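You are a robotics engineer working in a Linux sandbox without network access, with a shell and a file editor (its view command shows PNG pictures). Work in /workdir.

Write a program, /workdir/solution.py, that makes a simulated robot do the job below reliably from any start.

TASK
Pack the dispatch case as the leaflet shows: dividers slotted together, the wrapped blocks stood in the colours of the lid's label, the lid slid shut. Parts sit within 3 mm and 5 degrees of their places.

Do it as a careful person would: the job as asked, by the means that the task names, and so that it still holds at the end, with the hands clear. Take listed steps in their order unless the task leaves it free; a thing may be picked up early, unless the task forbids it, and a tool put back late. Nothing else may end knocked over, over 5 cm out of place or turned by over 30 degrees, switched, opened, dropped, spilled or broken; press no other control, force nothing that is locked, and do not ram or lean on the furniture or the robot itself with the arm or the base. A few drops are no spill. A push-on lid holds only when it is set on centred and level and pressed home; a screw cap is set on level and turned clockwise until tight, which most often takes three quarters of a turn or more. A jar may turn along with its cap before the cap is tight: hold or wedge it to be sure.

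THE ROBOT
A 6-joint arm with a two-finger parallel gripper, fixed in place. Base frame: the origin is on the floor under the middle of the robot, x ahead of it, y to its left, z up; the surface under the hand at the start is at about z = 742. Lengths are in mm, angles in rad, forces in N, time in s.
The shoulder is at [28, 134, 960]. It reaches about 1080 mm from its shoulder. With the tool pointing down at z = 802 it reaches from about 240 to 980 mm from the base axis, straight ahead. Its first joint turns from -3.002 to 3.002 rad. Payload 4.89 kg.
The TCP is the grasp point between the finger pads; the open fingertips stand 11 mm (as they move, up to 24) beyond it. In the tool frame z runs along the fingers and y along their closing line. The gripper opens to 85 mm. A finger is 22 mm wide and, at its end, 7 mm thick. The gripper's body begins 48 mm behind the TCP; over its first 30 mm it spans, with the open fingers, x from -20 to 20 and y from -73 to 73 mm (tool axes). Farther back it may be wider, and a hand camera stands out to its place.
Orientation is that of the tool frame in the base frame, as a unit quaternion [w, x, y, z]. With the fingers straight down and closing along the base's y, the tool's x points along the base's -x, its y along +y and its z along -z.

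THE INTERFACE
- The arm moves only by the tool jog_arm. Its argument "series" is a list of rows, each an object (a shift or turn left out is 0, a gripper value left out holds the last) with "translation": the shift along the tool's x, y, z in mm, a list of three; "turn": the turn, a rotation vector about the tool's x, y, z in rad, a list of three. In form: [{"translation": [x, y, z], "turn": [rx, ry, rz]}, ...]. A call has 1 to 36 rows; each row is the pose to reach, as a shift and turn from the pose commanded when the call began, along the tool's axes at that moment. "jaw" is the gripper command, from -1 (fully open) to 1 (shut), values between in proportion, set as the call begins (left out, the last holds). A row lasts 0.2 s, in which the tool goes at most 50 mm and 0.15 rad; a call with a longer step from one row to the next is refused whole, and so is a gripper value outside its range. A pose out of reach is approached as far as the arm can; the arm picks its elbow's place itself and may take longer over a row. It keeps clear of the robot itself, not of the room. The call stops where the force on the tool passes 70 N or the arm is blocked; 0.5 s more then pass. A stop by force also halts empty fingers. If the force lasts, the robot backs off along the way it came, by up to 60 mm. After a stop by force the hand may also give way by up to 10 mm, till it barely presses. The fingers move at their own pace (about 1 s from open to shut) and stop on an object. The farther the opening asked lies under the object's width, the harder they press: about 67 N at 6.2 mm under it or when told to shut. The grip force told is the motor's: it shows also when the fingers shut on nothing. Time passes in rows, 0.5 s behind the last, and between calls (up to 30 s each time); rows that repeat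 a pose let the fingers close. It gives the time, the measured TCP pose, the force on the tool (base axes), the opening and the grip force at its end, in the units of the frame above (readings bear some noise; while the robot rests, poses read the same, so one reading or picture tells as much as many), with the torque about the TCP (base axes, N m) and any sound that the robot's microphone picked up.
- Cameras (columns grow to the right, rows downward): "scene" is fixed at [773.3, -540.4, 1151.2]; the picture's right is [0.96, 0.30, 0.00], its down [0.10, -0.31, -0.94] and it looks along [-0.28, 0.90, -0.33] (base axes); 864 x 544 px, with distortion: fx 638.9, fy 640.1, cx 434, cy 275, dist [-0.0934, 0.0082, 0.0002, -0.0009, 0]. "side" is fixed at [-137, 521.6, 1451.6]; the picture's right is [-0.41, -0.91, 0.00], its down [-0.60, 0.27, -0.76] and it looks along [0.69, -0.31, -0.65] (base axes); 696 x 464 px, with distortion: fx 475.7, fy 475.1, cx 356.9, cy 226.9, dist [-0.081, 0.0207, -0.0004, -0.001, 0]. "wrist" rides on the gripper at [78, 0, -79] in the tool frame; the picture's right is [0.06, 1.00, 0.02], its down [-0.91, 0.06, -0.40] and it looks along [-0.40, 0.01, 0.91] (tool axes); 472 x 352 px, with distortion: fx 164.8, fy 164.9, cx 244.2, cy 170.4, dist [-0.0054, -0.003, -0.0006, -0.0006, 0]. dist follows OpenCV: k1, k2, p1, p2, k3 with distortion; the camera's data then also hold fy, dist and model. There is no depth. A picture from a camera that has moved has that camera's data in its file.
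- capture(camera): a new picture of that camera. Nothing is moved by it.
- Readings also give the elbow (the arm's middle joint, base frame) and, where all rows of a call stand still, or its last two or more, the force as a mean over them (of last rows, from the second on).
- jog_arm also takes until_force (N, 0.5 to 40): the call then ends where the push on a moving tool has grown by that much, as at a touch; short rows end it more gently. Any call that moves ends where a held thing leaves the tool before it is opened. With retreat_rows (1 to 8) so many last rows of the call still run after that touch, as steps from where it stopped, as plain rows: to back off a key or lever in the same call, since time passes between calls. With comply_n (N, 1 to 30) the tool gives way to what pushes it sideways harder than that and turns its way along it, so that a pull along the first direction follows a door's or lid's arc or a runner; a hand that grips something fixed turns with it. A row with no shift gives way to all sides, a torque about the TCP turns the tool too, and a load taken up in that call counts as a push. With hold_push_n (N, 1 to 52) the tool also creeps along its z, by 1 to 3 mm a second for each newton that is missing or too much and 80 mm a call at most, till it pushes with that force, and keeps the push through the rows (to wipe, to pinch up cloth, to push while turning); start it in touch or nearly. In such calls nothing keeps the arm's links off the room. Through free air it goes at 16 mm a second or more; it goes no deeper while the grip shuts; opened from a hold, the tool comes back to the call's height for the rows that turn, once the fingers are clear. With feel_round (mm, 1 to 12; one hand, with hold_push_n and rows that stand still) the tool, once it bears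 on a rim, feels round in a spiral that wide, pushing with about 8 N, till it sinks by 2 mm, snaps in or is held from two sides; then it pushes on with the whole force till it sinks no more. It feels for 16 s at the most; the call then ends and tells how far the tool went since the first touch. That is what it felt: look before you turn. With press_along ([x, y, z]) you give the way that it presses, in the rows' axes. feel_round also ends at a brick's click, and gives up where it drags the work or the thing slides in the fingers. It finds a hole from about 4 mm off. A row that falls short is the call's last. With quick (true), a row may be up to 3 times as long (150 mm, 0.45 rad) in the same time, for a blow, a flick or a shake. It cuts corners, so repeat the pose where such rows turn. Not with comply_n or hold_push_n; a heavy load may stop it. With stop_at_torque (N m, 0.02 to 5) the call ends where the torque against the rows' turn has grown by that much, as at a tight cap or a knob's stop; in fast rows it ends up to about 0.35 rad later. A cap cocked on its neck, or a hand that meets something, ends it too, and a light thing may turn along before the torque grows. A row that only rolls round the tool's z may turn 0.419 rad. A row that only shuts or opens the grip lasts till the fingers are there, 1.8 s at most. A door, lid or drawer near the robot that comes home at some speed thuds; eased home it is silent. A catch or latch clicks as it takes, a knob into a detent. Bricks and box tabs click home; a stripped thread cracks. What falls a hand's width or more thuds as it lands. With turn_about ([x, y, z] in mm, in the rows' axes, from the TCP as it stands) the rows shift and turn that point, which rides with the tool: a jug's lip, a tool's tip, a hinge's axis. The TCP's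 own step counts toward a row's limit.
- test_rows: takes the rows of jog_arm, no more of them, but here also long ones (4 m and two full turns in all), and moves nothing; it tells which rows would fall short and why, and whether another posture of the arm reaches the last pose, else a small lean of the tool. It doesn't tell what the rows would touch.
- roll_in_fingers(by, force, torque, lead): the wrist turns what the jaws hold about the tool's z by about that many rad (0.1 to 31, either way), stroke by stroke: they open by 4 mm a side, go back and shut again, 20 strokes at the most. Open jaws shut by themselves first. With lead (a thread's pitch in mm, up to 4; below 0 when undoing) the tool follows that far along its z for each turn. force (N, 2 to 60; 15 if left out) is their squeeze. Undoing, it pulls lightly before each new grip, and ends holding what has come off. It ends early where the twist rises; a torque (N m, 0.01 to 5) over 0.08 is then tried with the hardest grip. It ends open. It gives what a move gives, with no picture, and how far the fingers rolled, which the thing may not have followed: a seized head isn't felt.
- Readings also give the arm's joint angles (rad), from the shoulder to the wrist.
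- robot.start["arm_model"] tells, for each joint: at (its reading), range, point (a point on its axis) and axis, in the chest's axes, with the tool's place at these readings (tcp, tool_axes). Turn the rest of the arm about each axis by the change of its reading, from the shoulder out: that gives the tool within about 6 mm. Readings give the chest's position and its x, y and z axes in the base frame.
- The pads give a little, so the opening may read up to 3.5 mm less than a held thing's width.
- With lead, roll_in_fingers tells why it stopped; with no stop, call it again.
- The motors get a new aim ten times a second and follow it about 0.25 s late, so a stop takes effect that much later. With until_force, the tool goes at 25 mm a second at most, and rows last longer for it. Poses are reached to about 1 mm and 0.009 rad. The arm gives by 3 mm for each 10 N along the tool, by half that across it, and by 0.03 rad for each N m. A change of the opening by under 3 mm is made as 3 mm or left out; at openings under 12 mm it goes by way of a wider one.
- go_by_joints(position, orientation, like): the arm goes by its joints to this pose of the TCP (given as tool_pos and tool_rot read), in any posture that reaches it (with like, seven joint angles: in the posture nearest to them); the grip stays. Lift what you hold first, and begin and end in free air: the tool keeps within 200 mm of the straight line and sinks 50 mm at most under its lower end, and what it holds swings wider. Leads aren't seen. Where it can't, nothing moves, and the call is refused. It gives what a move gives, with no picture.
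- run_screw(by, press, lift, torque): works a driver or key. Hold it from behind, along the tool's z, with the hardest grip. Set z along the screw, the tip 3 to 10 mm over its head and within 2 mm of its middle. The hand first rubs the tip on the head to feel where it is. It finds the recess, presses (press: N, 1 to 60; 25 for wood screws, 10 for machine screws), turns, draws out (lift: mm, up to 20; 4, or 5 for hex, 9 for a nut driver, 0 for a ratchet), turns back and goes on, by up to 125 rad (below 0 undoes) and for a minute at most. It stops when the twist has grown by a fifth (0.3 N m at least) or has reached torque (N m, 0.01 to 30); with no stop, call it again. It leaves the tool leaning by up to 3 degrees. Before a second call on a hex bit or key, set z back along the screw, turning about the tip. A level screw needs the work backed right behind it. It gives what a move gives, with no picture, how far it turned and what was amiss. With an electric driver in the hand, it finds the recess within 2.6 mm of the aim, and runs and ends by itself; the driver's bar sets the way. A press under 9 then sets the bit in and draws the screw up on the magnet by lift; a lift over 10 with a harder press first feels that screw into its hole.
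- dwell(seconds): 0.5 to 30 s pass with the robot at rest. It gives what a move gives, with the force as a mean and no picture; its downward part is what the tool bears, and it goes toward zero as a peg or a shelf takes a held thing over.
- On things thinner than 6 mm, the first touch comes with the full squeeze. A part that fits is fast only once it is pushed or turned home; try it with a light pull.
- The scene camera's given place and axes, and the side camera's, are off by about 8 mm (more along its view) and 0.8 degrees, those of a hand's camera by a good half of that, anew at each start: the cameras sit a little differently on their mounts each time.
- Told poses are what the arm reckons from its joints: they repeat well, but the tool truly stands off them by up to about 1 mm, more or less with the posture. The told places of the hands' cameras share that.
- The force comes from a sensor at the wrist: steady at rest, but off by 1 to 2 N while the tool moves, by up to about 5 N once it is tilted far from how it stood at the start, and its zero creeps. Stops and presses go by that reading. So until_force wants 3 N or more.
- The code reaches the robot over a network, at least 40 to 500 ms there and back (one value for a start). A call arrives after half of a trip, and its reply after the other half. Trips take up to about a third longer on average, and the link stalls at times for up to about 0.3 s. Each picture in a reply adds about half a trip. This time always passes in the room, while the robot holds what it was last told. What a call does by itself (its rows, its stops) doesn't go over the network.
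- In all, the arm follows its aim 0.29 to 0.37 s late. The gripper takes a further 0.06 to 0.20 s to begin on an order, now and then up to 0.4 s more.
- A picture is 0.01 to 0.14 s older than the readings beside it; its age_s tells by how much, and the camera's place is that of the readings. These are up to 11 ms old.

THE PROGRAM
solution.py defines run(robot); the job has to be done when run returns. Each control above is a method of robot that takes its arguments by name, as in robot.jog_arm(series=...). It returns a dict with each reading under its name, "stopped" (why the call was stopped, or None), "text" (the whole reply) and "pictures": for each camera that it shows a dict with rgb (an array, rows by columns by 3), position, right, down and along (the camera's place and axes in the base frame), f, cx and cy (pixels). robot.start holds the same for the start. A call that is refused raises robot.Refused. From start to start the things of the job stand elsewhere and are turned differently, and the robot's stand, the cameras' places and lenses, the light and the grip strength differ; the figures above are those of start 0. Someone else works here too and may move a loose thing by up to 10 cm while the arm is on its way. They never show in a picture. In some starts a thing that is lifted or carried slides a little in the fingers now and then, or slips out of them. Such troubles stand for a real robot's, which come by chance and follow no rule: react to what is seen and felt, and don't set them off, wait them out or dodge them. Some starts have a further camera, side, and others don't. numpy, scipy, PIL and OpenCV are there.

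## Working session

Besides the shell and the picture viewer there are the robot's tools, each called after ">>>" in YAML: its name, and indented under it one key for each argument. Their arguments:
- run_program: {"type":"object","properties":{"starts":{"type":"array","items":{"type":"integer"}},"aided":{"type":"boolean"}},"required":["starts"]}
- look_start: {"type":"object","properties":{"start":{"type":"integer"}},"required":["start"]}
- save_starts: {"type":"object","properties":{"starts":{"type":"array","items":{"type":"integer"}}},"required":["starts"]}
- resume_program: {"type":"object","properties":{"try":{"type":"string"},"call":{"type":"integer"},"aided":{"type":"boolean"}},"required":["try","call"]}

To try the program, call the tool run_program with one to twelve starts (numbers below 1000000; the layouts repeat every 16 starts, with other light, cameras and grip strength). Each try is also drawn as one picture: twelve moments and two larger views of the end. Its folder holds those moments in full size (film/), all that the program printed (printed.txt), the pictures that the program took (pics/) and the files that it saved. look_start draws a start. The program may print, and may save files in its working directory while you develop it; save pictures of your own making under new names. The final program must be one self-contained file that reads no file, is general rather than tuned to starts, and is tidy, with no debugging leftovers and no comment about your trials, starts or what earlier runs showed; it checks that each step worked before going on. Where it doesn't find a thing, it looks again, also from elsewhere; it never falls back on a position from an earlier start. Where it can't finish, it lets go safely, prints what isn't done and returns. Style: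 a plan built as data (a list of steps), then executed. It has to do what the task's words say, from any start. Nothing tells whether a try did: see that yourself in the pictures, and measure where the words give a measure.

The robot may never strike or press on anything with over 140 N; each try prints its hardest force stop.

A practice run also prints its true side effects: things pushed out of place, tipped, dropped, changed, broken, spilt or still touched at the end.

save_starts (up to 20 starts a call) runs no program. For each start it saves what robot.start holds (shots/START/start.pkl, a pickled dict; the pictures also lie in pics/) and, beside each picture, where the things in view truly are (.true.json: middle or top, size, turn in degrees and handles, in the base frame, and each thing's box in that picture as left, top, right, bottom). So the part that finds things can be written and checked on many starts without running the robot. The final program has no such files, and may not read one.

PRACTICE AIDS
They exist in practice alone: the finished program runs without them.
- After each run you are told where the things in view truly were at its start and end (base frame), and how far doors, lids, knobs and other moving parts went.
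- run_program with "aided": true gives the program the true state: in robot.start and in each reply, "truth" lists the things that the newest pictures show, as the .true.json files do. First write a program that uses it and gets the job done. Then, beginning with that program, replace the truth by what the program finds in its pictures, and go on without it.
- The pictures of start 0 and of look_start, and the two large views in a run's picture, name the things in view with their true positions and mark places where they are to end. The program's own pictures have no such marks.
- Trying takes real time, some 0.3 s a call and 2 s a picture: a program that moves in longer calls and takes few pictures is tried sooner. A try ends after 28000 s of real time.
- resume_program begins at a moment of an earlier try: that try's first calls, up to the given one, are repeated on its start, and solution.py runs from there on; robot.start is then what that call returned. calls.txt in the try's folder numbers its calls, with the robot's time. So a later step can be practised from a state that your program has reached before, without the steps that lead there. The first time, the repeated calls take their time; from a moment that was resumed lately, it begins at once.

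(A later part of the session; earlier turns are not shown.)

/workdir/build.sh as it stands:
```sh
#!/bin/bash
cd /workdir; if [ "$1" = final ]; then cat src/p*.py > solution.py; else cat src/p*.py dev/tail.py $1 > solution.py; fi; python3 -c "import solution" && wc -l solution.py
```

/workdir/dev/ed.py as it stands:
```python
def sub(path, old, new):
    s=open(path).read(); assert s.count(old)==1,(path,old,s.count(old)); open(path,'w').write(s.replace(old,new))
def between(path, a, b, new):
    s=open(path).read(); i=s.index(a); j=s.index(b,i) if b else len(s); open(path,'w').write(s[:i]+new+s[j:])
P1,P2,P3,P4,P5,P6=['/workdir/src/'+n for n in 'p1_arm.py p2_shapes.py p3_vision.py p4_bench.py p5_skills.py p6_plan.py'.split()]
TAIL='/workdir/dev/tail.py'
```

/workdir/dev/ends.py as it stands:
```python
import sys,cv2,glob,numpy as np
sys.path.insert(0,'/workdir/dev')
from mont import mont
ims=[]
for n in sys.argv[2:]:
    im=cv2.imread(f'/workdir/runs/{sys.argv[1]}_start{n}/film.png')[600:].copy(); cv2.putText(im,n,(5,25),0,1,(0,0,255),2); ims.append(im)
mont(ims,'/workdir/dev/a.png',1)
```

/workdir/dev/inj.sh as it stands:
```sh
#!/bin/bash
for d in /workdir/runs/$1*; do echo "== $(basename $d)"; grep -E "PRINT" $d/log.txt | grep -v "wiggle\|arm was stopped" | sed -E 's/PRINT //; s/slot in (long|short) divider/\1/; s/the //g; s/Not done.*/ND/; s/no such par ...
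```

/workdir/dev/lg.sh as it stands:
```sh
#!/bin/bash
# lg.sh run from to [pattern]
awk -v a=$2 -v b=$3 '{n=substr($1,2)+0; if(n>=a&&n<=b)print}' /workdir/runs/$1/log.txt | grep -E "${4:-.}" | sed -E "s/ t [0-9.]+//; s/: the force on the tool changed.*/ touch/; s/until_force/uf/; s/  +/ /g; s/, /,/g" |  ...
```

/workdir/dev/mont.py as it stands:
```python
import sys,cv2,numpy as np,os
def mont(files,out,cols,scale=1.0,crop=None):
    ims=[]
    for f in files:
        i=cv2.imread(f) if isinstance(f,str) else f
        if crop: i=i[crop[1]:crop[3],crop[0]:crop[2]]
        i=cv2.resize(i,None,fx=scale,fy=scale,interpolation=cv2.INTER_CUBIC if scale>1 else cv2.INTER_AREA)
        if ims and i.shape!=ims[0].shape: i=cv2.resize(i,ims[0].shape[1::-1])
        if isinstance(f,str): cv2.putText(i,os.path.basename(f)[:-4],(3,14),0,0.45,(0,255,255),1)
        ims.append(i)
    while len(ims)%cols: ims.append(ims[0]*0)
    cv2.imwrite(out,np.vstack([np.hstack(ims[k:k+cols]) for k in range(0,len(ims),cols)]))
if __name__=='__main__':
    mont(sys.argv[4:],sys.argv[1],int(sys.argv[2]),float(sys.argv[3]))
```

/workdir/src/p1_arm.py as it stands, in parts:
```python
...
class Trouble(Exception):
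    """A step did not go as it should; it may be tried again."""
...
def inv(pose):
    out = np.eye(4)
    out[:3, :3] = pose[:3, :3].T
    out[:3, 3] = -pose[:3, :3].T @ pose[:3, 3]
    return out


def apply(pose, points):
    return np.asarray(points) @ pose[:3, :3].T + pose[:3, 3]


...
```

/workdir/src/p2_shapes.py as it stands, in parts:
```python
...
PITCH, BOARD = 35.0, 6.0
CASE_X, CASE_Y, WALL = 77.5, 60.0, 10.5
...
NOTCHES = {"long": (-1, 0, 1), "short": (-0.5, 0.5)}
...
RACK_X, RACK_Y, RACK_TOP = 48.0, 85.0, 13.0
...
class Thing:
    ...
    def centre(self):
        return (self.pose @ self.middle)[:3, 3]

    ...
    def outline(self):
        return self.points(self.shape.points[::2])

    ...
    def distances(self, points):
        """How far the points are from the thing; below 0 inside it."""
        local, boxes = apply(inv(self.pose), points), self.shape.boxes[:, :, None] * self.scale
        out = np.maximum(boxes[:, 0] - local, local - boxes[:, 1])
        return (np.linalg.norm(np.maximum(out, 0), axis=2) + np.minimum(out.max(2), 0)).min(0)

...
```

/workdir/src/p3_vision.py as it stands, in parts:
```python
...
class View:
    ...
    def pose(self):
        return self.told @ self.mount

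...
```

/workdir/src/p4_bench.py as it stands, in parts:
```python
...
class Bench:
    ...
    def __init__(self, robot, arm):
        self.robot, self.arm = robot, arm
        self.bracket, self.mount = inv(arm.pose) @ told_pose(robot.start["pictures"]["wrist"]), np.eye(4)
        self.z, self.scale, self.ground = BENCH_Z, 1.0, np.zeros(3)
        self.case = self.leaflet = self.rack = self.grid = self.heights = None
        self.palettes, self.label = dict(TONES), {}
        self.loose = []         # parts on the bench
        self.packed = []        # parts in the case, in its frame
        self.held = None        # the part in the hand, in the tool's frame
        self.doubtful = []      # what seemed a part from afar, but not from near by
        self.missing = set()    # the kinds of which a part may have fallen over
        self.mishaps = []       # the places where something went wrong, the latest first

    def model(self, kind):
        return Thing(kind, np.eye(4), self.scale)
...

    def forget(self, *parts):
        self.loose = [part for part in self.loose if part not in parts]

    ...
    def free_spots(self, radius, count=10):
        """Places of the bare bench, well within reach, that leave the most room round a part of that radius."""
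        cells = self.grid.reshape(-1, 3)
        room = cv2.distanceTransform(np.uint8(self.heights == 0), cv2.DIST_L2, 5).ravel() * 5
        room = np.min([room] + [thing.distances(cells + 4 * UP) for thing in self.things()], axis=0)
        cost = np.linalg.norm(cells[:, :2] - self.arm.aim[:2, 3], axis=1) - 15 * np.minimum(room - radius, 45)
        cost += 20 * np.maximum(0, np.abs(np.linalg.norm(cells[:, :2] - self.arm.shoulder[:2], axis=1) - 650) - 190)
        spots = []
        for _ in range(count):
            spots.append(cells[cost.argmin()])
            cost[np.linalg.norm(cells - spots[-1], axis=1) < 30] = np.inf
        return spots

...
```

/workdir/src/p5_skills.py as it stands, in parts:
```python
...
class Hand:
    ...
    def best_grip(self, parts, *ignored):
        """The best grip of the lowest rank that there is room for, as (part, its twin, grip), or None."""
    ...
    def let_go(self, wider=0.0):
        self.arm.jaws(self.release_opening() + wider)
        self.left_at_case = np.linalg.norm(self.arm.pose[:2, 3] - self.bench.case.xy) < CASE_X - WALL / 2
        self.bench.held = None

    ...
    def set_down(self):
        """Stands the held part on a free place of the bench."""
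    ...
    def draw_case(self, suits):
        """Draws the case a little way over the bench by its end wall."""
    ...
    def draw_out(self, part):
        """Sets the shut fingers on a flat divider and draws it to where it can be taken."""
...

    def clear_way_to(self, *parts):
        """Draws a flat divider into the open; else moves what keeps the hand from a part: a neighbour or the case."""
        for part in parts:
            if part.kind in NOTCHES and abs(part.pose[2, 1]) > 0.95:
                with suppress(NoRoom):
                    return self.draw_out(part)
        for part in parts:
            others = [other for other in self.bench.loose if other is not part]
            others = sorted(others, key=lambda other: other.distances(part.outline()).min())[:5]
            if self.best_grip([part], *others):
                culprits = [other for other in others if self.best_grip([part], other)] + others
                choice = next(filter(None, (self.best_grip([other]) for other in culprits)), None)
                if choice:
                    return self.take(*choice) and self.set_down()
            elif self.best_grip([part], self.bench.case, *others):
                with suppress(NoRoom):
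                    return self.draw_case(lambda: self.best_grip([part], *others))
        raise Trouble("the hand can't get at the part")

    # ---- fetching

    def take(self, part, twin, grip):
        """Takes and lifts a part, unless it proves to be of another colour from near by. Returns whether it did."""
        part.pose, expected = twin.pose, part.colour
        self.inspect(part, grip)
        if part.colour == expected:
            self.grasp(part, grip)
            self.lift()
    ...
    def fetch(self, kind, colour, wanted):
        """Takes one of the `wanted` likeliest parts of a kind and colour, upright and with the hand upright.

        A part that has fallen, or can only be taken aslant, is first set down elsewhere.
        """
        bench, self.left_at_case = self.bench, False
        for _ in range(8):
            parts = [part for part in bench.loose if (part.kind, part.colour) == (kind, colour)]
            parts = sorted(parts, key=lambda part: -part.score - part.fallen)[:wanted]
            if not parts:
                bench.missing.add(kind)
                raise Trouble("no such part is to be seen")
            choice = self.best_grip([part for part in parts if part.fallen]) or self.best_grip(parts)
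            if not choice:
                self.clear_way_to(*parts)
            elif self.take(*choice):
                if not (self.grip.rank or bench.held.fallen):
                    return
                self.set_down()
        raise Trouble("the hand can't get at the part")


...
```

>>> run_program:
  starts: [0,2,3,5,10,11]
  aided: true

```text
start 0: the program ran to its end; ended at 1541 s after 572 calls; force stops 0; side effects: none; picture: runs/030_start0/film.png
truly, at the start (base frame, mm): dispatch case middle [572.0, 422.0, 782.0], turned -37.0 degrees; long divider middle [365.0, 520.0, 762.0], turned -42.0 degrees; long divider middle [388.0, 545.0, 762.0], turned -42.0 degrees; short divider middle [309.0, 446.0, 758.0], turned -49.0 degrees; short divider middle [342.0, 495.0, 762.0], turned -42.0 degrees; short divider middle [410.0, 570.0, 762.0], turned -42.0 degrees; copper wrapped block middle [674.0, 86.0, 770.0], turned -166.0 degrees; silver wrapped block middle [723.0, 54.0, 770.0], turned -166.0 degrees; dark wrapped block middle [822.0, 149.0, 770.0], turned -7.0 degrees; silver wrapped block middle [691.0, 265.0, 770.0], turned 47.0 degrees; dark wrapped block middle [748.0, 178.0, 770.0], turned 139.0 degrees; copper wrapped block middle [537.0, 308.0, 770.0], turned 16.0 degrees; copper wrapped block middle [580.0, 81.0, 770.0], turned 61.0 degrees; dark wrapped block middle [671.0, 359.0, 770.0], turned -68.0 degrees; silver wrapped block middle [652.0, 26.0, 770.0], turned 34.0 degrees; dark wrapped block middle [735.0, 313.0, 770.0], turned 126.0 degrees
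truly, at the end (base frame, mm): dispatch case middle [573.0, 422.0, 782.0], turned -37.0 degrees; long divider middle [563.0, 409.0, 766.0], turned 143.0 degrees; long divider middle [583.0, 436.0, 766.0], turned -37.0 degrees; short divider middle [573.0, 422.0, 766.0], turned -127.0 degrees; short divider middle [599.0, 402.0, 766.0], turned 53.0 degrees; short divider middle [546.0, 443.0, 766.0], turned 53.0 degrees; copper wrapped block middle [674.0, 86.0, 770.0], turned -166.0 degrees; silver wrapped block middle [723.0, 54.0, 770.0], turned -166.0 degrees; dark wrapped block middle [822.0, 149.0, 770.0], turned -7.0 degrees; silver wrapped block middle [691.0, 265.0, 770.0], turned 47.0 degrees; dark wrapped block middle [748.0, 178.0, 770.0], turned 139.0 degrees; copper wrapped block middle [537.0, 308.0, 770.0], turned 16.0 degrees; copper wrapped block middle [580.0, 81.0, 770.0], turned 61.0 degrees; dark wrapped block middle [671.0, 359.0, 770.0], turned -68.0 degrees; silver wrapped block middle [652.0, 26.0, 770.0], turned 34.0 degrees; dark wrapped block middle [735.0, 313.0, 770.0], turned 126.0 degrees
[572]The case is packed and shut. cpu 548

start 2: the program ran to its end; ended at 4136 s after 2064 calls; force stops 0; side effects: case short was dropped, not set down; picture: runs/030_start2/film.png
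truly, at the start (base frame, mm): dispatch case middle [303.0, 761.0, 777.0], turned -12.0 degrees; long divider middle [16.0, 650.0, 757.0], turned -3.0 degrees; long divider middle [24.0, 788.0, 757.0], turned -3.0 degrees; short divider middle [22.0, 753.0, 757.0], turned -3.0 degrees; short divider middle [18.0, 684.0, 757.0], turned -3.0 degrees; short divider middle [20.0, 719.0, 757.0], turned -3.0 degrees; copper wrapped block middle [476.0, 528.0, 766.0], turned 137.0 degrees; silver wrapped block middle [540.0, 850.0, 766.0], turned 120.0 degrees; dark wrapped block middle [513.0, 641.0, 766.0], turned 127.0 degrees; silver wrapped block middle [381.0, 597.0, 766.0], turned -112.0 degrees; dark wrapped block middle [593.0, 613.0, 766.0], turned -23.0 degrees; copper wrapped block middle [413.0, 538.0, 766.0], turned 93.0 degrees; copper wrapped block middle [143.0, 733.0, 766.0], turned -158.0 degrees; dark wrapped block middle [405.0, 663.0, 766.0], turned 145.0 degrees; silver wrapped block middle [546.0, 745.0, 766.0], turned -114.0 degrees; dark wrapped block middle [372.0, 524.0, 766.0], turned -172.0 degrees
truly, at the end (base frame, mm): dispatch case middle [303.0, 761.0, 777.0], turned -12.0 degrees; long divider middle [306.0, 778.0, 761.0], turned -12.0 degrees; long divider middle [300.0, 744.0, 761.0], turned 168.0 degrees; short divider middle [269.0, 769.0, 761.0], turned 78.0 degrees; short divider middle [39.0, 689.0, 767.0], turned 3.0 degrees; short divider middle [20.0, 719.0, 757.0], turned -3.0 degrees; copper wrapped block middle [476.0, 528.0, 766.0], turned 137.0 degrees; silver wrapped block middle [540.0, 850.0, 766.0], turned 120.0 degrees; dark wrapped block middle [513.0, 641.0, 766.0], turned 127.0 degrees; silver wrapped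 block middle [381.0, 597.0, 766.0], turned -112.0 degrees; dark wrapped block middle [593.0, 613.0, 766.0], turned -23.0 degrees; copper wrapped block middle [413.0, 538.0, 766.0], turned 93.0 degrees; copper wrapped block middle [143.0, 660.0, 766.0], turned -180.0 degrees; dark wrapped block middle [405.0, 663.0, 766.0], turned 145.0 degrees; silver wrapped block middle [546.0, 745.0, 766.0], turned -114.0 degrees; dark wrapped block middle [372.0, 524.0, 766.0], turned -172.0 degrees
[2064]Not done: slot in short divider 2; slot in short divider 3 cpu 490

start 3: the program ran to its end; ended at 1764 s after 640 calls; force stops 0; side effects: none; picture: runs/030_start3/film.png
truly, at the start (base frame, mm): dispatch case middle [339.0, 756.0, 788.0], turned 22.0 degrees; long divider middle [135.0, 749.0, 767.0], turned -4.0 degrees; long divider middle [128.0, 642.0, 767.0], turned -4.0 degrees; short divider middle [137.0, 785.0, 767.0], turned -4.0 degrees; short divider middle [123.0, 679.0, 767.0], turned -4.0 degrees; short divider middle [133.0, 713.0, 767.0], turned -4.0 degrees; copper wrapped block middle [722.0, 542.0, 776.0], turned 81.0 degrees; silver wrapped block middle [481.0, 841.0, 776.0], turned -128.0 degrees; dark wrapped block middle [461.0, 544.0, 776.0], turned 86.0 degrees; silver wrapped block middle [521.0, 611.0, 776.0], turned 176.0 degrees; dark wrapped block middle [645.0, 631.0, 776.0], turned -26.0 degrees; copper wrapped block middle [597.0, 663.0, 776.0], turned 153.0 degrees; copper wrapped block middle [603.0, 517.0, 776.0], turned -172.0 degrees; dark wrapped block middle [741.0, 744.0, 776.0], turned 139.0 degrees; silver wrapped block middle [594.0, 593.0, 776.0], turned 53.0 degrees; dark wrapped block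 middle [579.0, 754.0, 776.0], turned -160.0 degrees
truly, at the end (base frame, mm): dispatch case middle [340.0, 756.0, 788.0], turned 22.0 degrees; long divider middle [333.0, 772.0, 771.0], turned 22.0 degrees; long divider middle [347.0, 739.0, 771.0], turned 22.0 degrees; short divider middle [308.0, 742.0, 771.0], turned 112.0 degrees; short divider middle [373.0, 769.0, 771.0], turned 112.0 degrees; short divider middle [340.0, 756.0, 771.0], turned -68.0 degrees; copper wrapped block middle [722.0, 542.0, 776.0], turned 81.0 degrees; silver wrapped block middle [481.0, 841.0, 776.0], turned -128.0 degrees; dark wrapped block middle [461.0, 544.0, 776.0], turned 86.0 degrees; silver wrapped block middle [521.0, 611.0, 776.0], turned 176.0 degrees; dark wrapped block middle [645.0, 631.0, 776.0], turned -26.0 degrees; copper wrapped block middle [597.0, 663.0, 776.0], turned 153.0 degrees; copper wrapped block middle [603.0, 517.0, 776.0], turned -172.0 degrees; dark wrapped block middle [741.0, 744.0, 776.0], turned 139.0 degrees; silver wrapped block middle [594.0, 593.0, 776.0], turned 53.0 degrees; dark wrapped block middle [579.0, 754.0, 776.0], turned -160.0 degrees
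[640]The case is packed and shut. cpu 633

start 5: the program ran to its end; ended at 1381 s after 417 calls; force stops 0; side effects: case lid on the floor; picture: runs/030_start5/film.png
truly, at the start (base frame, mm): dispatch case middle [316.0, 716.0, 783.0], turned 18.0 degrees; long divider middle [134.0, 733.0, 763.0], turned -3.0 degrees; long divider middle [136.0, 767.0, 763.0], turned -3.0 degrees; short divider middle [116.0, 611.0, 759.0], turned -2.0 degrees; short divider middle [131.0, 666.0, 763.0], turned -3.0 degrees; short divider middle [133.0, 699.0, 763.0], turned -3.0 degrees; copper wrapped block middle [638.0, 787.0, 771.0], turned -96.0 degrees; silver wrapped block middle [738.0, 660.0, 771.0], turned 72.0 degrees; dark wrapped block middle [723.0, 499.0, 771.0], turned -80.0 degrees; silver wrapped block middle [494.0, 670.0, 771.0], turned 143.0 degrees; dark wrapped block middle [588.0, 578.0, 771.0], turned -171.0 degrees; copper wrapped block middle [429.0, 762.0, 771.0], turned -94.0 degrees; copper wrapped block middle [577.0, 658.0, 771.0], turned -126.0 degrees; dark wrapped block middle [709.0, 730.0, 771.0], turned -10.0 degrees; silver wrapped block middle [688.0, 628.0, 771.0], turned 178.0 degrees; dark wrapped block middle [561.0, 742.0, 771.0], turned -61.0 degrees
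truly, at the end (base frame, mm): dispatch case middle [311.0, 552.0, 783.0], turned 4.0 degrees; long divider middle [312.0, 550.0, 770.0], turned 32.0 degrees; long divider middle [309.0, 570.0, 787.0], turned 4.0 degrees; short divider middle [116.0, 611.0, 759.0], turned -2.0 degrees; short divider middle [130.0, 665.0, 763.0], turned -3.0 degrees; short divider middle [133.0, 699.0, 763.0], turned -3.0 degrees; copper wrapped block middle [638.0, 787.0, 771.0], turned -96.0 degrees; silver wrapped block middle [738.0, 660.0, 771.0], turned 72.0 degrees; dark wrapped block middle [723.0, 499.0, 771.0], turned -80.0 degrees; silver wrapped block middle [494.0, 670.0, 771.0], turned 143.0 degrees; dark wrapped block middle [588.0, 578.0, 771.0], turned -171.0 degrees; copper wrapped block middle [429.0, 762.0, 771.0], turned -94.0 degrees; copper wrapped block middle [577.0, 658.0, 771.0], turned -126.0 degrees; dark wrapped block middle [709.0, 730.0, 771.0], turned -10.0 degrees; silver wrapped block middle [688.0, 628.0, 771.0], turned 178.0 degrees; dark wrapped block middle [561.0, 742.0, 771.0], turned -61.0 degrees
[417]Not done: slot in long divider 1; slot in long divider 2; slot in short divider 1; slot in short divider 2; sl cpu 789

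start 10: the program ran to its end; ended at 2014 s after 670 calls; force stops 0; side effects: none; picture: runs/030_start10/film.png
truly, at the start (base frame, mm): dispatch case middle [291.0, 717.0, 779.0], turned -3.0 degrees; long divider middle [100.0, 759.0, 759.0], turned -4.0 degrees; long divider middle [95.0, 690.0, 759.0], turned 176.0 degrees; short divider middle [93.0, 656.0, 759.0], turned -4.0 degrees; short divider middle [97.0, 724.0, 759.0], turned 176.0 degrees; short divider middle [102.0, 793.0, 759.0], turned -4.0 degrees; copper wrapped block middle [639.0, 512.0, 767.0], turned 178.0 degrees; silver wrapped block middle [672.0, 801.0, 767.0], turned 114.0 degrees; dark wrapped block middle [556.0, 554.0, 767.0], turned 106.0 degrees; silver wrapped block middle [635.0, 673.0, 767.0], turned 25.0 degrees; dark wrapped block middle [543.0, 793.0, 767.0], turned 69.0 degrees; copper wrapped block middle [500.0, 598.0, 767.0], turned -10.0 degrees; copper wrapped block middle [612.0, 765.0, 767.0], turned -138.0 degrees; dark wrapped block middle [689.0, 621.0, 767.0], turned 174.0 degrees; silver wrapped block middle [672.0, 691.0, 767.0], turned -62.0 degrees; dark wrapped block middle [483.0, 711.0, 767.0], turned -164.0 degrees
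truly, at the end (base frame, mm): dispatch case middle [293.0, 717.0, 779.0], turned -2.0 degrees; long divider middle [293.0, 700.0, 763.0], turned 178.0 degrees; long divider middle [294.0, 734.0, 763.0], turned 178.0 degrees; short divider middle [259.0, 717.0, 763.0], turned 88.0 degrees; short divider middle [294.0, 717.0, 763.0], turned 88.0 degrees; short divider middle [328.0, 715.0, 763.0], turned -92.0 degrees; copper wrapped block middle [639.0, 512.0, 767.0], turned 178.0 degrees; silver wrapped block middle [672.0, 801.0, 767.0], turned 114.0 degrees; dark wrapped block middle [556.0, 554.0, 767.0], turned 106.0 degrees; silver wrapped block middle [635.0, 673.0, 767.0], turned 25.0 degrees; dark wrapped block middle [543.0, 793.0, 767.0], turned 69.0 degrees; copper wrapped block middle [500.0, 598.0, 767.0], turned -10.0 degrees; copper wrapped block middle [612.0, 765.0, 767.0], turned -138.0 degrees; dark wrapped block middle [689.0, 621.0, 767.0], turned 174.0 degrees; silver wrapped block middle [672.0, 691.0, 767.0], turned -62.0 degrees; dark wrapped block middle [483.0, 711.0, 767.0], turned -164.0 degrees
[670]The case is packed and shut. cpu 744

start 11: the program ran to its end; ended at 1384 s after 523 calls; force stops 0; side effects: none; picture: runs/030_start11/film.png
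truly, at the start (base frame, mm): dispatch case middle [585.0, 320.0, 774.0], turned -44.0 degrees; long divider middle [425.0, 517.0, 754.0], turned 137.0 degrees; long divider middle [379.0, 467.0, 754.0], turned -43.0 degrees; short divider middle [333.0, 417.0, 754.0], turned -43.0 degrees; short divider middle [356.0, 442.0, 754.0], turned -43.0 degrees; short divider middle [402.0, 492.0, 754.0], turned 137.0 degrees; copper wrapped block middle [571.0, 79.0, 763.0], turned -97.0 degrees; silver wrapped block middle [804.0, 147.0, 763.0], turned -95.0 degrees; dark wrapped block middle [697.0, -1.0, 763.0], turned 68.0 degrees; silver wrapped block middle [632.0, 23.0, 763.0], turned -63.0 degrees; dark wrapped block middle [741.0, 168.0, 763.0], turned -41.0 degrees; copper wrapped block middle [758.0, 233.0, 763.0], turned -150.0 degrees; copper wrapped block middle [777.0, 29.0, 763.0], turned 19.0 degrees; dark wrapped block middle [711.0, 272.0, 763.0], turned 158.0 degrees; silver wrapped block middle [636.0, 158.0, 763.0], turned 163.0 degrees; dark wrapped block middle [577.0, 195.0, 763.0], turned -103.0 degrees
truly, at the end (base frame, mm): dispatch case middle [588.0, 320.0, 774.0], turned -44.0 degrees; long divider middle [600.0, 333.0, 758.0], turned 136.0 degrees; long divider middle [576.0, 308.0, 758.0], turned 136.0 degrees; short divider middle [588.0, 321.0, 758.0], turned -134.0 degrees; short divider middle [563.0, 344.0, 758.0], turned 46.0 degrees; short divider middle [613.0, 296.0, 758.0], turned -134.0 degrees; copper wrapped block middle [571.0, 79.0, 763.0], turned -97.0 degrees; silver wrapped block middle [804.0, 147.0, 763.0], turned -95.0 degrees; dark wrapped block middle [697.0, -1.0, 763.0], turned 68.0 degrees; silver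 wrapped block middle [632.0, 23.0, 763.0], turned -63.0 degrees; dark wrapped block middle [741.0, 168.0, 763.0], turned -41.0 degrees; copper wrapped block middle [758.0, 233.0, 763.0], turned -150.0 degrees; copper wrapped block middle [777.0, 29.0, 763.0], turned 19.0 degrees; dark wrapped block middle [711.0, 272.0, 763.0], turned 158.0 degrees; silver wrapped block middle [636.0, 158.0, 763.0], turned 163.0 degrees; dark wrapped block middle [577.0, 195.0, 763.0], turned -103.0 degrees
[523]The case is packed and shut. cpu 458
```

```bash
cd /workdir; dev/inj.sh 030 900; dev/lg.sh 030_start5 45 420 "TRUTH (dis|long)|STOCK|    long|    lid|PRINT [^w]|draw_case" 130 | head -70
```

```text
== 030_start0
[45] INJECT 8 16;[186] OK -0.5;[194] INJECT 14 16;[298] OK -0.5;[306] INJECT 4 22;[354] OK -0.7;[362] INJECT 5 22;[425] OK -0.6;[472] INJECT 11 17;[572] OK -0.4;[572] The case is packed and shut.;

== 030_start10
[45] INJECT 3 15;[109] OK -0.3;[195] INJECT 6 22;[342] OK -0.5;[350] INJECT 11 21;[451] OK -0.5;[459] INJECT 7 22;[560] OK -0.4;[568] INJECT 12 22;[670] OK -0.6;[670] The case is packed and shut.;

== 030_start11
[45] INJECT 2 16;[109] OK -0.5;[195] INJECT 4 27;[241] OK -0.4;[249] INJECT 9 21;[301] OK -0.4;[309] INJECT 7 21;[414] OK -0.5;[422] INJECT 10 21;[523] OK -0.5;[523] The case is packed and shut.;

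== 030_start2
[45] INJECT 5 18;[92] OK 0.1;[100] INJECT 3 17;[202] OK -0.2;[210] INJECT 4 20;[261] OK -0.5;[269] INJECT 6 20;[540] short 2: hand can't get at part;[795] short 2: hand can't get at part;[1048] short 2: hand can't get at part;[1310] short 2: hand can't get at part;[1561] short 2: hand can't get at part;[1812] short 2: hand can't get at part;[2063] short 2: hand can't get at part;[2064] ND;

== 030_start3
[45] INJECT 2 15;[147] OK -0.1;[155] INJECT 10 15;[257] OK -0.4;[265] INJECT 9 23;[329] OK -0.4;[337] INJECT 14 23;[530] OK -0.4;[538] INJECT 7 18;[640] OK -0.3;[640] The case is packed and shut.;

== 030_start5
[45] INJECT 9 14;[113] long 1: check failed;[156] long 1: NOTWHERE;[179] OK 18.6;[182] OK 17.6;[182] long 1: NOSUCH;[354] long 1: hand can't get at part;[374] long 1: hand can't get at part;[395] long 1: hand can't get at part;[416] long 1: hand can't get at part;[417] ND;

[45] TRUTH long divider [134.0,733.0,783.0] -3.0 [767.0,799.0]
[45] PRINT INJECT 9 14
[46] TRUTH long divider [266.0,733.0,890.0] 13.0 [874.0,906.0]
[47] TRUTH long divider [316.0,697.0,795.0] 52.0 [750.0,840.0]
[48] TRUTH long divider [317.0,714.0,771.0] 46.0 [751.0,791.0]
[48] PRINT slot in long divider 1: the arm was stopped on its way
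[84] STOCK 111.6 z 743.2 scale 0.972 mount [-1.63 3.09 7.15] [-6.78 0.85 1.26]
[84] lid [382.96 551.27 743.16] 83.9 1.0 0.83
[84] long cream [135.67 767.01 746.5 ] 177.2 1.0 0.7
[84] long cream [304.91 725.25 771.03] -42.5 0.01 0.88
[94] TRUTH long divider [136.0,767.0,783.0] -3.0 [767.0,799.0]
[95] TRUTH long divider [311.0,732.0,863.0] 18.0 [846.0,879.0]
[97] TRUTH long divider [311.0,733.0,854.0] 18.0 [838.0,870.0]
[99] TRUTH long divider [311.0,732.0,837.0] 18.0 [820.0,853.0]
[100] TRUTH long divider [311.0,733.0,824.0] 18.0 [808.0,841.0]
[101] TRUTH long divider [311.0,733.0,786.0] 18.0 [770.0,802.0]
[104] TRUTH long divider [317.0,713.0,768.0] 46.0 [750.0,786.0]
[106] TRUTH long divider [309.0,731.0,785.0] 18.0 [769.0,802.0]
[113] PRINT slot in long divider 1: the check failed
[132] STOCK 27.6 z 743.2 scale 0.972 mount [-1.63 3.09 7.15] [-6.78 0.85 1.26]
[132] long cream [304.91 725.25 771.03] -42.5 0.01 0.88
[132] lid [383.3 551.16 743.16] 83.9 1.0 0.81
[142] TRUTH dispatch case [310.0,687.0,783.0] 29.0 [743.0,822.0]
[142] TRUTH long divider [312.0,686.0,769.0] 57.0 [751.0,788.0]
[142] TRUTH long divider [302.0,703.0,787.0] 29.0 [770.0,804.0]
[142] draw_case 1395 15 {'uf': 20} [248.9,652.9,836.8] F [-0.1,-1.4,1.3] T [-0.15,0.06,-0.02] op 10.4 56.6 
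[144] draw_case 1397 3 [249.5,652.7,866.9] F [0.2,-0.6,-0.4] T [0.1,0.04,0.0] op 20.7 0.1 
[156] PRINT slot in long divider 1: the part is not where it was
[174] STOCK 27.0 z 743.2 scale 0.972 mount [-1.63 3.09 7.15] [-6.78 0.85 1.26]
[174] lid [383.09 551.31 743.16] 83.8 1.0 0.83
[179] PRINT long proud 18.6
[182] PRINT long proud 17.6
[182] PRINT slot in long divider 1: no such part is to be seen
[218] STOCK 123.7 z 743.2 scale 0.972 mount [-1.63 3.09 7.15] [-6.78 0.85 1.26]
[218] lid [383.23 551.34 743.16] 83.9 1.0 0.79
[218] long cream [298.67 694.28 767.74] 147.1 0.0 0.77
[223] TRUTH dispatch case [274.0,645.0,783.0] 30.0 [743.0,822.0]
[223] TRUTH long divider [276.0,643.0,768.0] 58.0 [751.0,785.0]
[223] TRUTH long divider [265.0,660.0,785.0] 30.0 [768.0,802.0]
[224] TRUTH dispatch case [254.0,588.0,783.0] 2.0 [743.0,822.0]
[224] TRUTH long divider [255.0,586.0,768.0] 30.0 [751.0,785.0]
[224] TRUTH long divider [254.0,606.0,785.0] 2.0 [769.0,801.0]
[225] TRUTH dispatch case [249.0,575.0,783.0] -4.0 [743.0,822.0]
[225] TRUTH long divider [249.0,573.0,768.0] 24.0 [751.0,785.0]
[225] TRUTH long divider [250.0,593.0,785.0] -4.0 [769.0,801.0]
[261] STOCK 113.5 z 743.2 scale 0.972 mount [-1.63 3.09 7.15] [-6.78 0.85 1.26]
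[261] lid [401.11 483.38 743.16] 114.5 1.0 0.79
[261] long cream [242.59 586.76 769.1 ] 100.0 -0.05 0.7
[264] TRUTH dispatch case [280.0,577.0,783.0] -6.0 [743.0,822.0]
[264] TRUTH long divider [281.0,574.0,769.0] 22.0 [751.0,788.0]
[264] TRUTH long divider [282.0,594.0,787.0] -6.0 [770.0,804.0]
[265] TRUTH dispatch case [327.0,579.0,783.0] -7.0 [743.0,822.0]
[265] TRUTH long divider [328.0,577.0,770.0] 21.0 [751.0,790.0]
[265] TRUTH long divider [329.0,597.0,788.0] -7.0 [770.0,805.0]
[301] STOCK 110.4 z 743.2 scale 0.972 mount [-1.63 3.09 7.15] [-6.78 0.85 1.26]
[301] lid [135.53 701.67 743.16] 87.2 1.0 0.46
[301] long cream [322.03 591.45 771.17] -77.5 -0.04 0.69
[309] TRUTH dispatch case [308.0,552.0,783.0] 4.0 [743.0,822.0]
[309] TRUTH long divider [309.0,550.0,770.0] 32.0 [751.0,790.0]
[309] TRUTH long divider [307.0,570.0,788.0] 4.0 [770.0,806.0]
[309] draw_case 1395 16 {'uf': 20} [237.7,547.7,837.6] F [0.3,0.1,0.2] T [-0.03,-0.11,0.05] op 10.4 56.8 
[311] draw_case 1397 3 [237.9,547.9,867.1] F [0.2,-0.7,-0.3] T [0.12,0.02,0.02] op 20.7 0.1 
[318] TRUTH dispatch case [311.0,552.0,783.0] 4.0 [743.0,822.0]
[318] TRUTH long divider [312.0,550.0,770.0] 32.0 [751.0,790.0]
[354] STOCK 122.7 z 743.2 scale 0.972 mount [-1.63 3.09 7.15] [-6.78 0.85 1.26]
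[354] long cream [302.85 563.51 770.15] -59.6 -0.01 0.75
[354] PRINT slot in long divider 1: the hand can't get at the part
[372] STOCK 25.0 z 743.2 scale 0.972 mount [-1.63 3.09 7.15] [-6.78 0.85 1.26]
[372] long cream [302.85 563.51 770.15] -59.6 -0.01 0.75
[372] lid [129.81 703.73 743.16] 87.3 1.0 0.5
```

```bash
cd /workdir && grep -n "INJECT" runs/030_start2/log.txt | tail -1; dev/lg.sh 030_start2 440 600 "TRUTH short|    short|PRINT [^w]|close_on|seen|tone|draw_" 130 | head -50; python3 dev/ends.py 030 2 5
```

```text
412:[269] PRINT INJECT 6 20
[458] seen block [ 0.44 -0.96 0. ] 0.82
[461] close_on 1262 1 {'jaw': 0.42} [141.2,731.6,806.6] F [0.4,0.32,0.37] T [-0.09,0.08,0.02] op 24.8 2.9 
[462] close_on 1264 1 {'jaw': 0.32} [141.2,731.6,806.1] F [0.44,0.35,0.34] T [-0.07,0.03,0.02] op 28.4 0.1 
[463] close_on 1265 1 {'jaw': 0.43} [141.2,731.6,806.1] F [0.51,0.37,0.17] T [-0.07,0.09,0.02] op 24.8 1.5 
[486] seen block [ 0.4 -0.26 0. ] 0.81
[489] close_on 1262 1 {'jaw': 0.42} [142.2,731.5,806.2] F [0.47,0.29,-0.03] T [-0.07,0.04,0.02] op 24.8 1.2 
[490] close_on 1264 1 {'jaw': 0.32} [142.2,731.5,806.3] F [0.47,0.29,-0.08] T [-0.09,0.07,0.02] op 28.7 0.1 
[491] close_on 1265 1 {'jaw': 0.43} [142.2,731.5,806.3] F [0.45,0.26,0.02] T [-0.09,0.04,0.02] op 24.8 3.9 
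[514] seen block [ 0.17 -0.55 0. ] 0.81
[517] close_on 1262 1 {'jaw': 0.42} [142.1,730.9,806.3] F [0.4,-0.1,-0.01] T [-0.03,0.04,0.02] op 24.8 1.9 
[518] close_on 1264 1 {'jaw': 0.32} [142.1,730.9,806.3] F [0.46,0.0,-0.1] T [0.0,0.09,0.02] op 28.4 0.0 
[519] close_on 1265 1 {'jaw': 0.43} [142.1,730.9,806.3] F [0.45,-0.01,-0.1] T [-0.05,0.03,0.02] op 24.8 1.3 
[520] close_on 1264 1 {'jaw': 0.32} [142.1,730.9,806.3] F [0.43,-0.04,-0.11] T [-0.02,0.04,0.02] op 28.7 0.1 
[521] close_on 1265 1 {'jaw': 0.43} [142.1,730.9,806.4] F [0.43,-0.11,-0.1] T [-0.06,0.05,0.01] op 24.5 4.3 
[540] PRINT slot in short divider 2: the hand can't get at the part
[559] short brown [ 23.45 691.61 769.44] -177.3 -1.0 0.63
[559] short brown [ 20.19 718.91 740.56] 176.8 1.0 0.71
[559] short brown [-110.77 807.48 741.52] 98.4 1.0 0.5
[565] seen block [-0.17 0.4 0. ] 0.81
[568] close_on 1262 1 {'jaw': 0.42} [142.3,730.9,806.5] F [0.71,0.27,0.04] T [-0.09,0.09,0.03] op 25.2 0.0 
[569] close_on 1264 1 {'jaw': 0.32} [142.3,730.9,806.5] F [0.76,0.28,0.09] T [-0.07,0.1,0.02] op 28.7 0.0 
[570] close_on 1265 1 {'jaw': 0.43} [142.3,731.0,806.6] F [0.73,0.31,0.13] T [-0.1,0.12,0.03] op 24.8 3.2 
[593] seen block [0.77 0.17 0. ] 0.81
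[596] close_on 1262 1 {'jaw': 0.42} [142.5,659.9,806.5] F [0.82,0.61,-0.08] T [-0.15,0.1,0.01] op 24.8 1.8 
[597] close_on 1264 1 {'jaw': 0.32} [142.5,659.9,806.5] F [0.83,0.6,-0.05] T [-0.12,0.11,0.01] op 28.4 0.1 
[598] close_on 1265 1 {'jaw': 0.43} [142.5,659.9,806.5] F [0.86,0.58,0.0] T [-0.14,0.08,0.01] op 24.8 1.2 
[599] close_on 1264 1 {'jaw': 0.32} [142.5,659.9,806.5] F [0.85,0.57,-0.03] T [-0.1,0.13,0.01] op 28.7 0.2 
[600] close_on 1265 1 {'jaw': 0.43} [142.5,659.9,806.5] F [0.84,0.6,-0.01] T [-0.13,0.11,0.01] op 24.5 3.9 
```

View /workdir/dev/a.png

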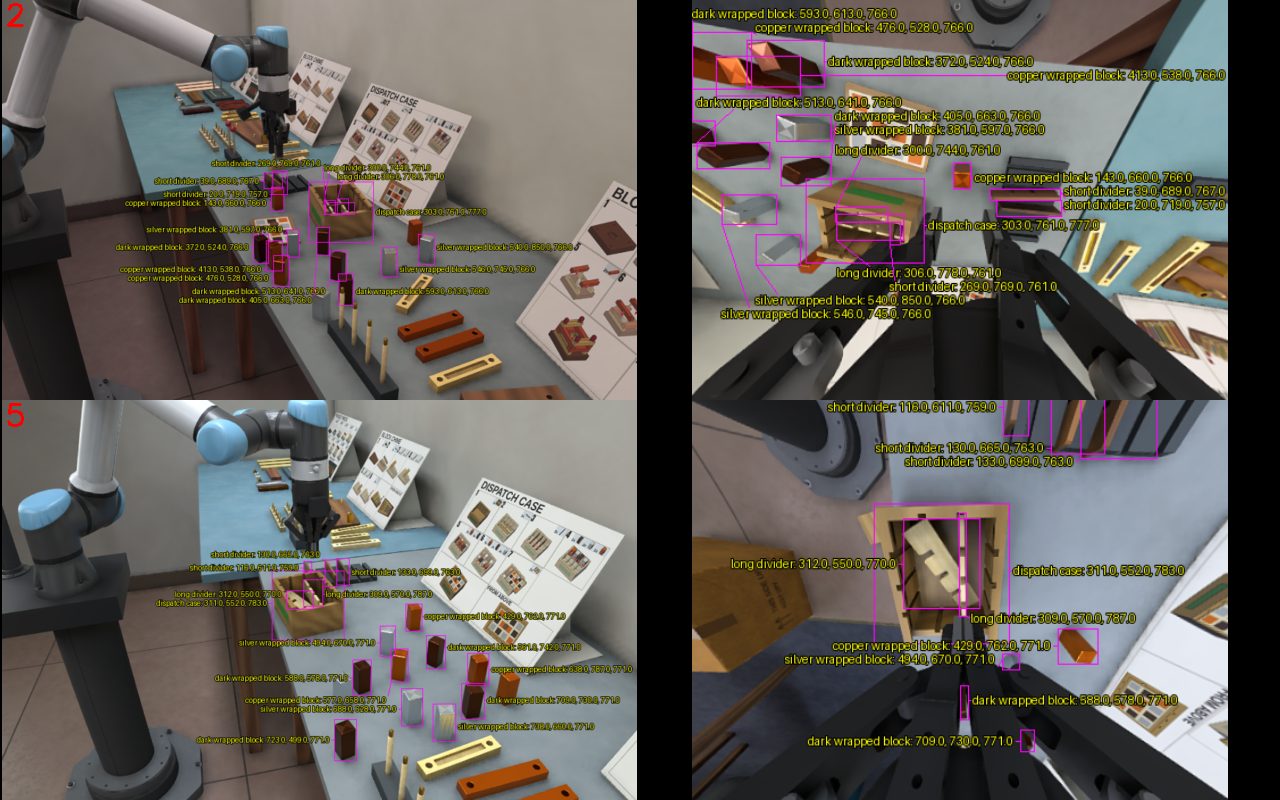

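```bash
cd /workdir/dev && python3 - <<'E'
from ed import *
sub(P4,'''        self.mishaps = []       # the places where something went wrong, the latest first
''','''        self.mishaps = []       # the places where something went wrong, the latest first
        self.keep_free = []     # the places round which the hand needs room
''')
sub(P4,'''    def forget(self, *parts):''','''    def over_case(self, point):
        return all(np.abs(apply(inv(self.case.pose), point)[:2]) < np.multiply((CASE_X, CASE_Y), self.scale))

    def forget(self, *parts):''')
sub(P4,'''        spots = []
''','''        cost += sum(5 * np.maximum(0, 200 - np.linalg.norm(cells - place, axis=1)) for place in self.keep_free)
        spots = []
''')
sub(P5,"self.left_at_case = np.linalg.norm(self.arm.pose[:2, 3] - self.bench.case.xy) < CASE_X - WALL / 2","self.left_at_case = self.bench.over_case(self.arm.pose[:3, 3])")
between(P5,"    def clear_way_to(","    # ---- fetching",'''    def clear_way_to(self, *parts):
        """Draws a flat divider into the open; else moves what keeps the hand from a part: a neighbour or the case."""
        bench = self.bench
        parts = [part for part in parts if not bench.over_case(part.centre)]
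        bench.keep_free = [part.centre for part in parts]
        for part in parts:
            if part.kind in NOTCHES and abs(part.pose[2, 1]) > 0.95 and part.centre[2] < bench.z + RACK_TOP + BOARD:
                with suppress(NoRoom):
                    return self.draw_out(part)
        for part in parts:
            others = [other for other in bench.loose if other is not part]
            others = sorted(others, key=lambda other: other.distances(part.outline()).min())[:5]
            if self.best_grip([part], *others):
                culprits = [other for other in others if self.best_grip([part], other)] + others
                choice = next(filter(None, (self.best_grip([other]) for other in culprits)), None)
                if choice:
                    return self.take(*choice) and self.set_down()
            elif self.best_grip([part], bench.case, *others):
                with suppress(NoRoom):
                    return self.draw_case(lambda: self.best_grip([part], *others))
        raise Trouble("the hand can't get at the part")

''')
sub(P5,'''            choice = self.best_grip([part for part in parts if part.fallen]) or self.best_grip(parts)
''','''            parts = [part for part in parts if part.fallen and bench.over_case(part.centre)] or parts
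            choice = self.best_grip([part for part in parts if part.fallen]) or self.best_grip(parts)
''')
E
cd .. && ./build.sh && cp -r src old/src_031
```

```text
1930 solution.py
```

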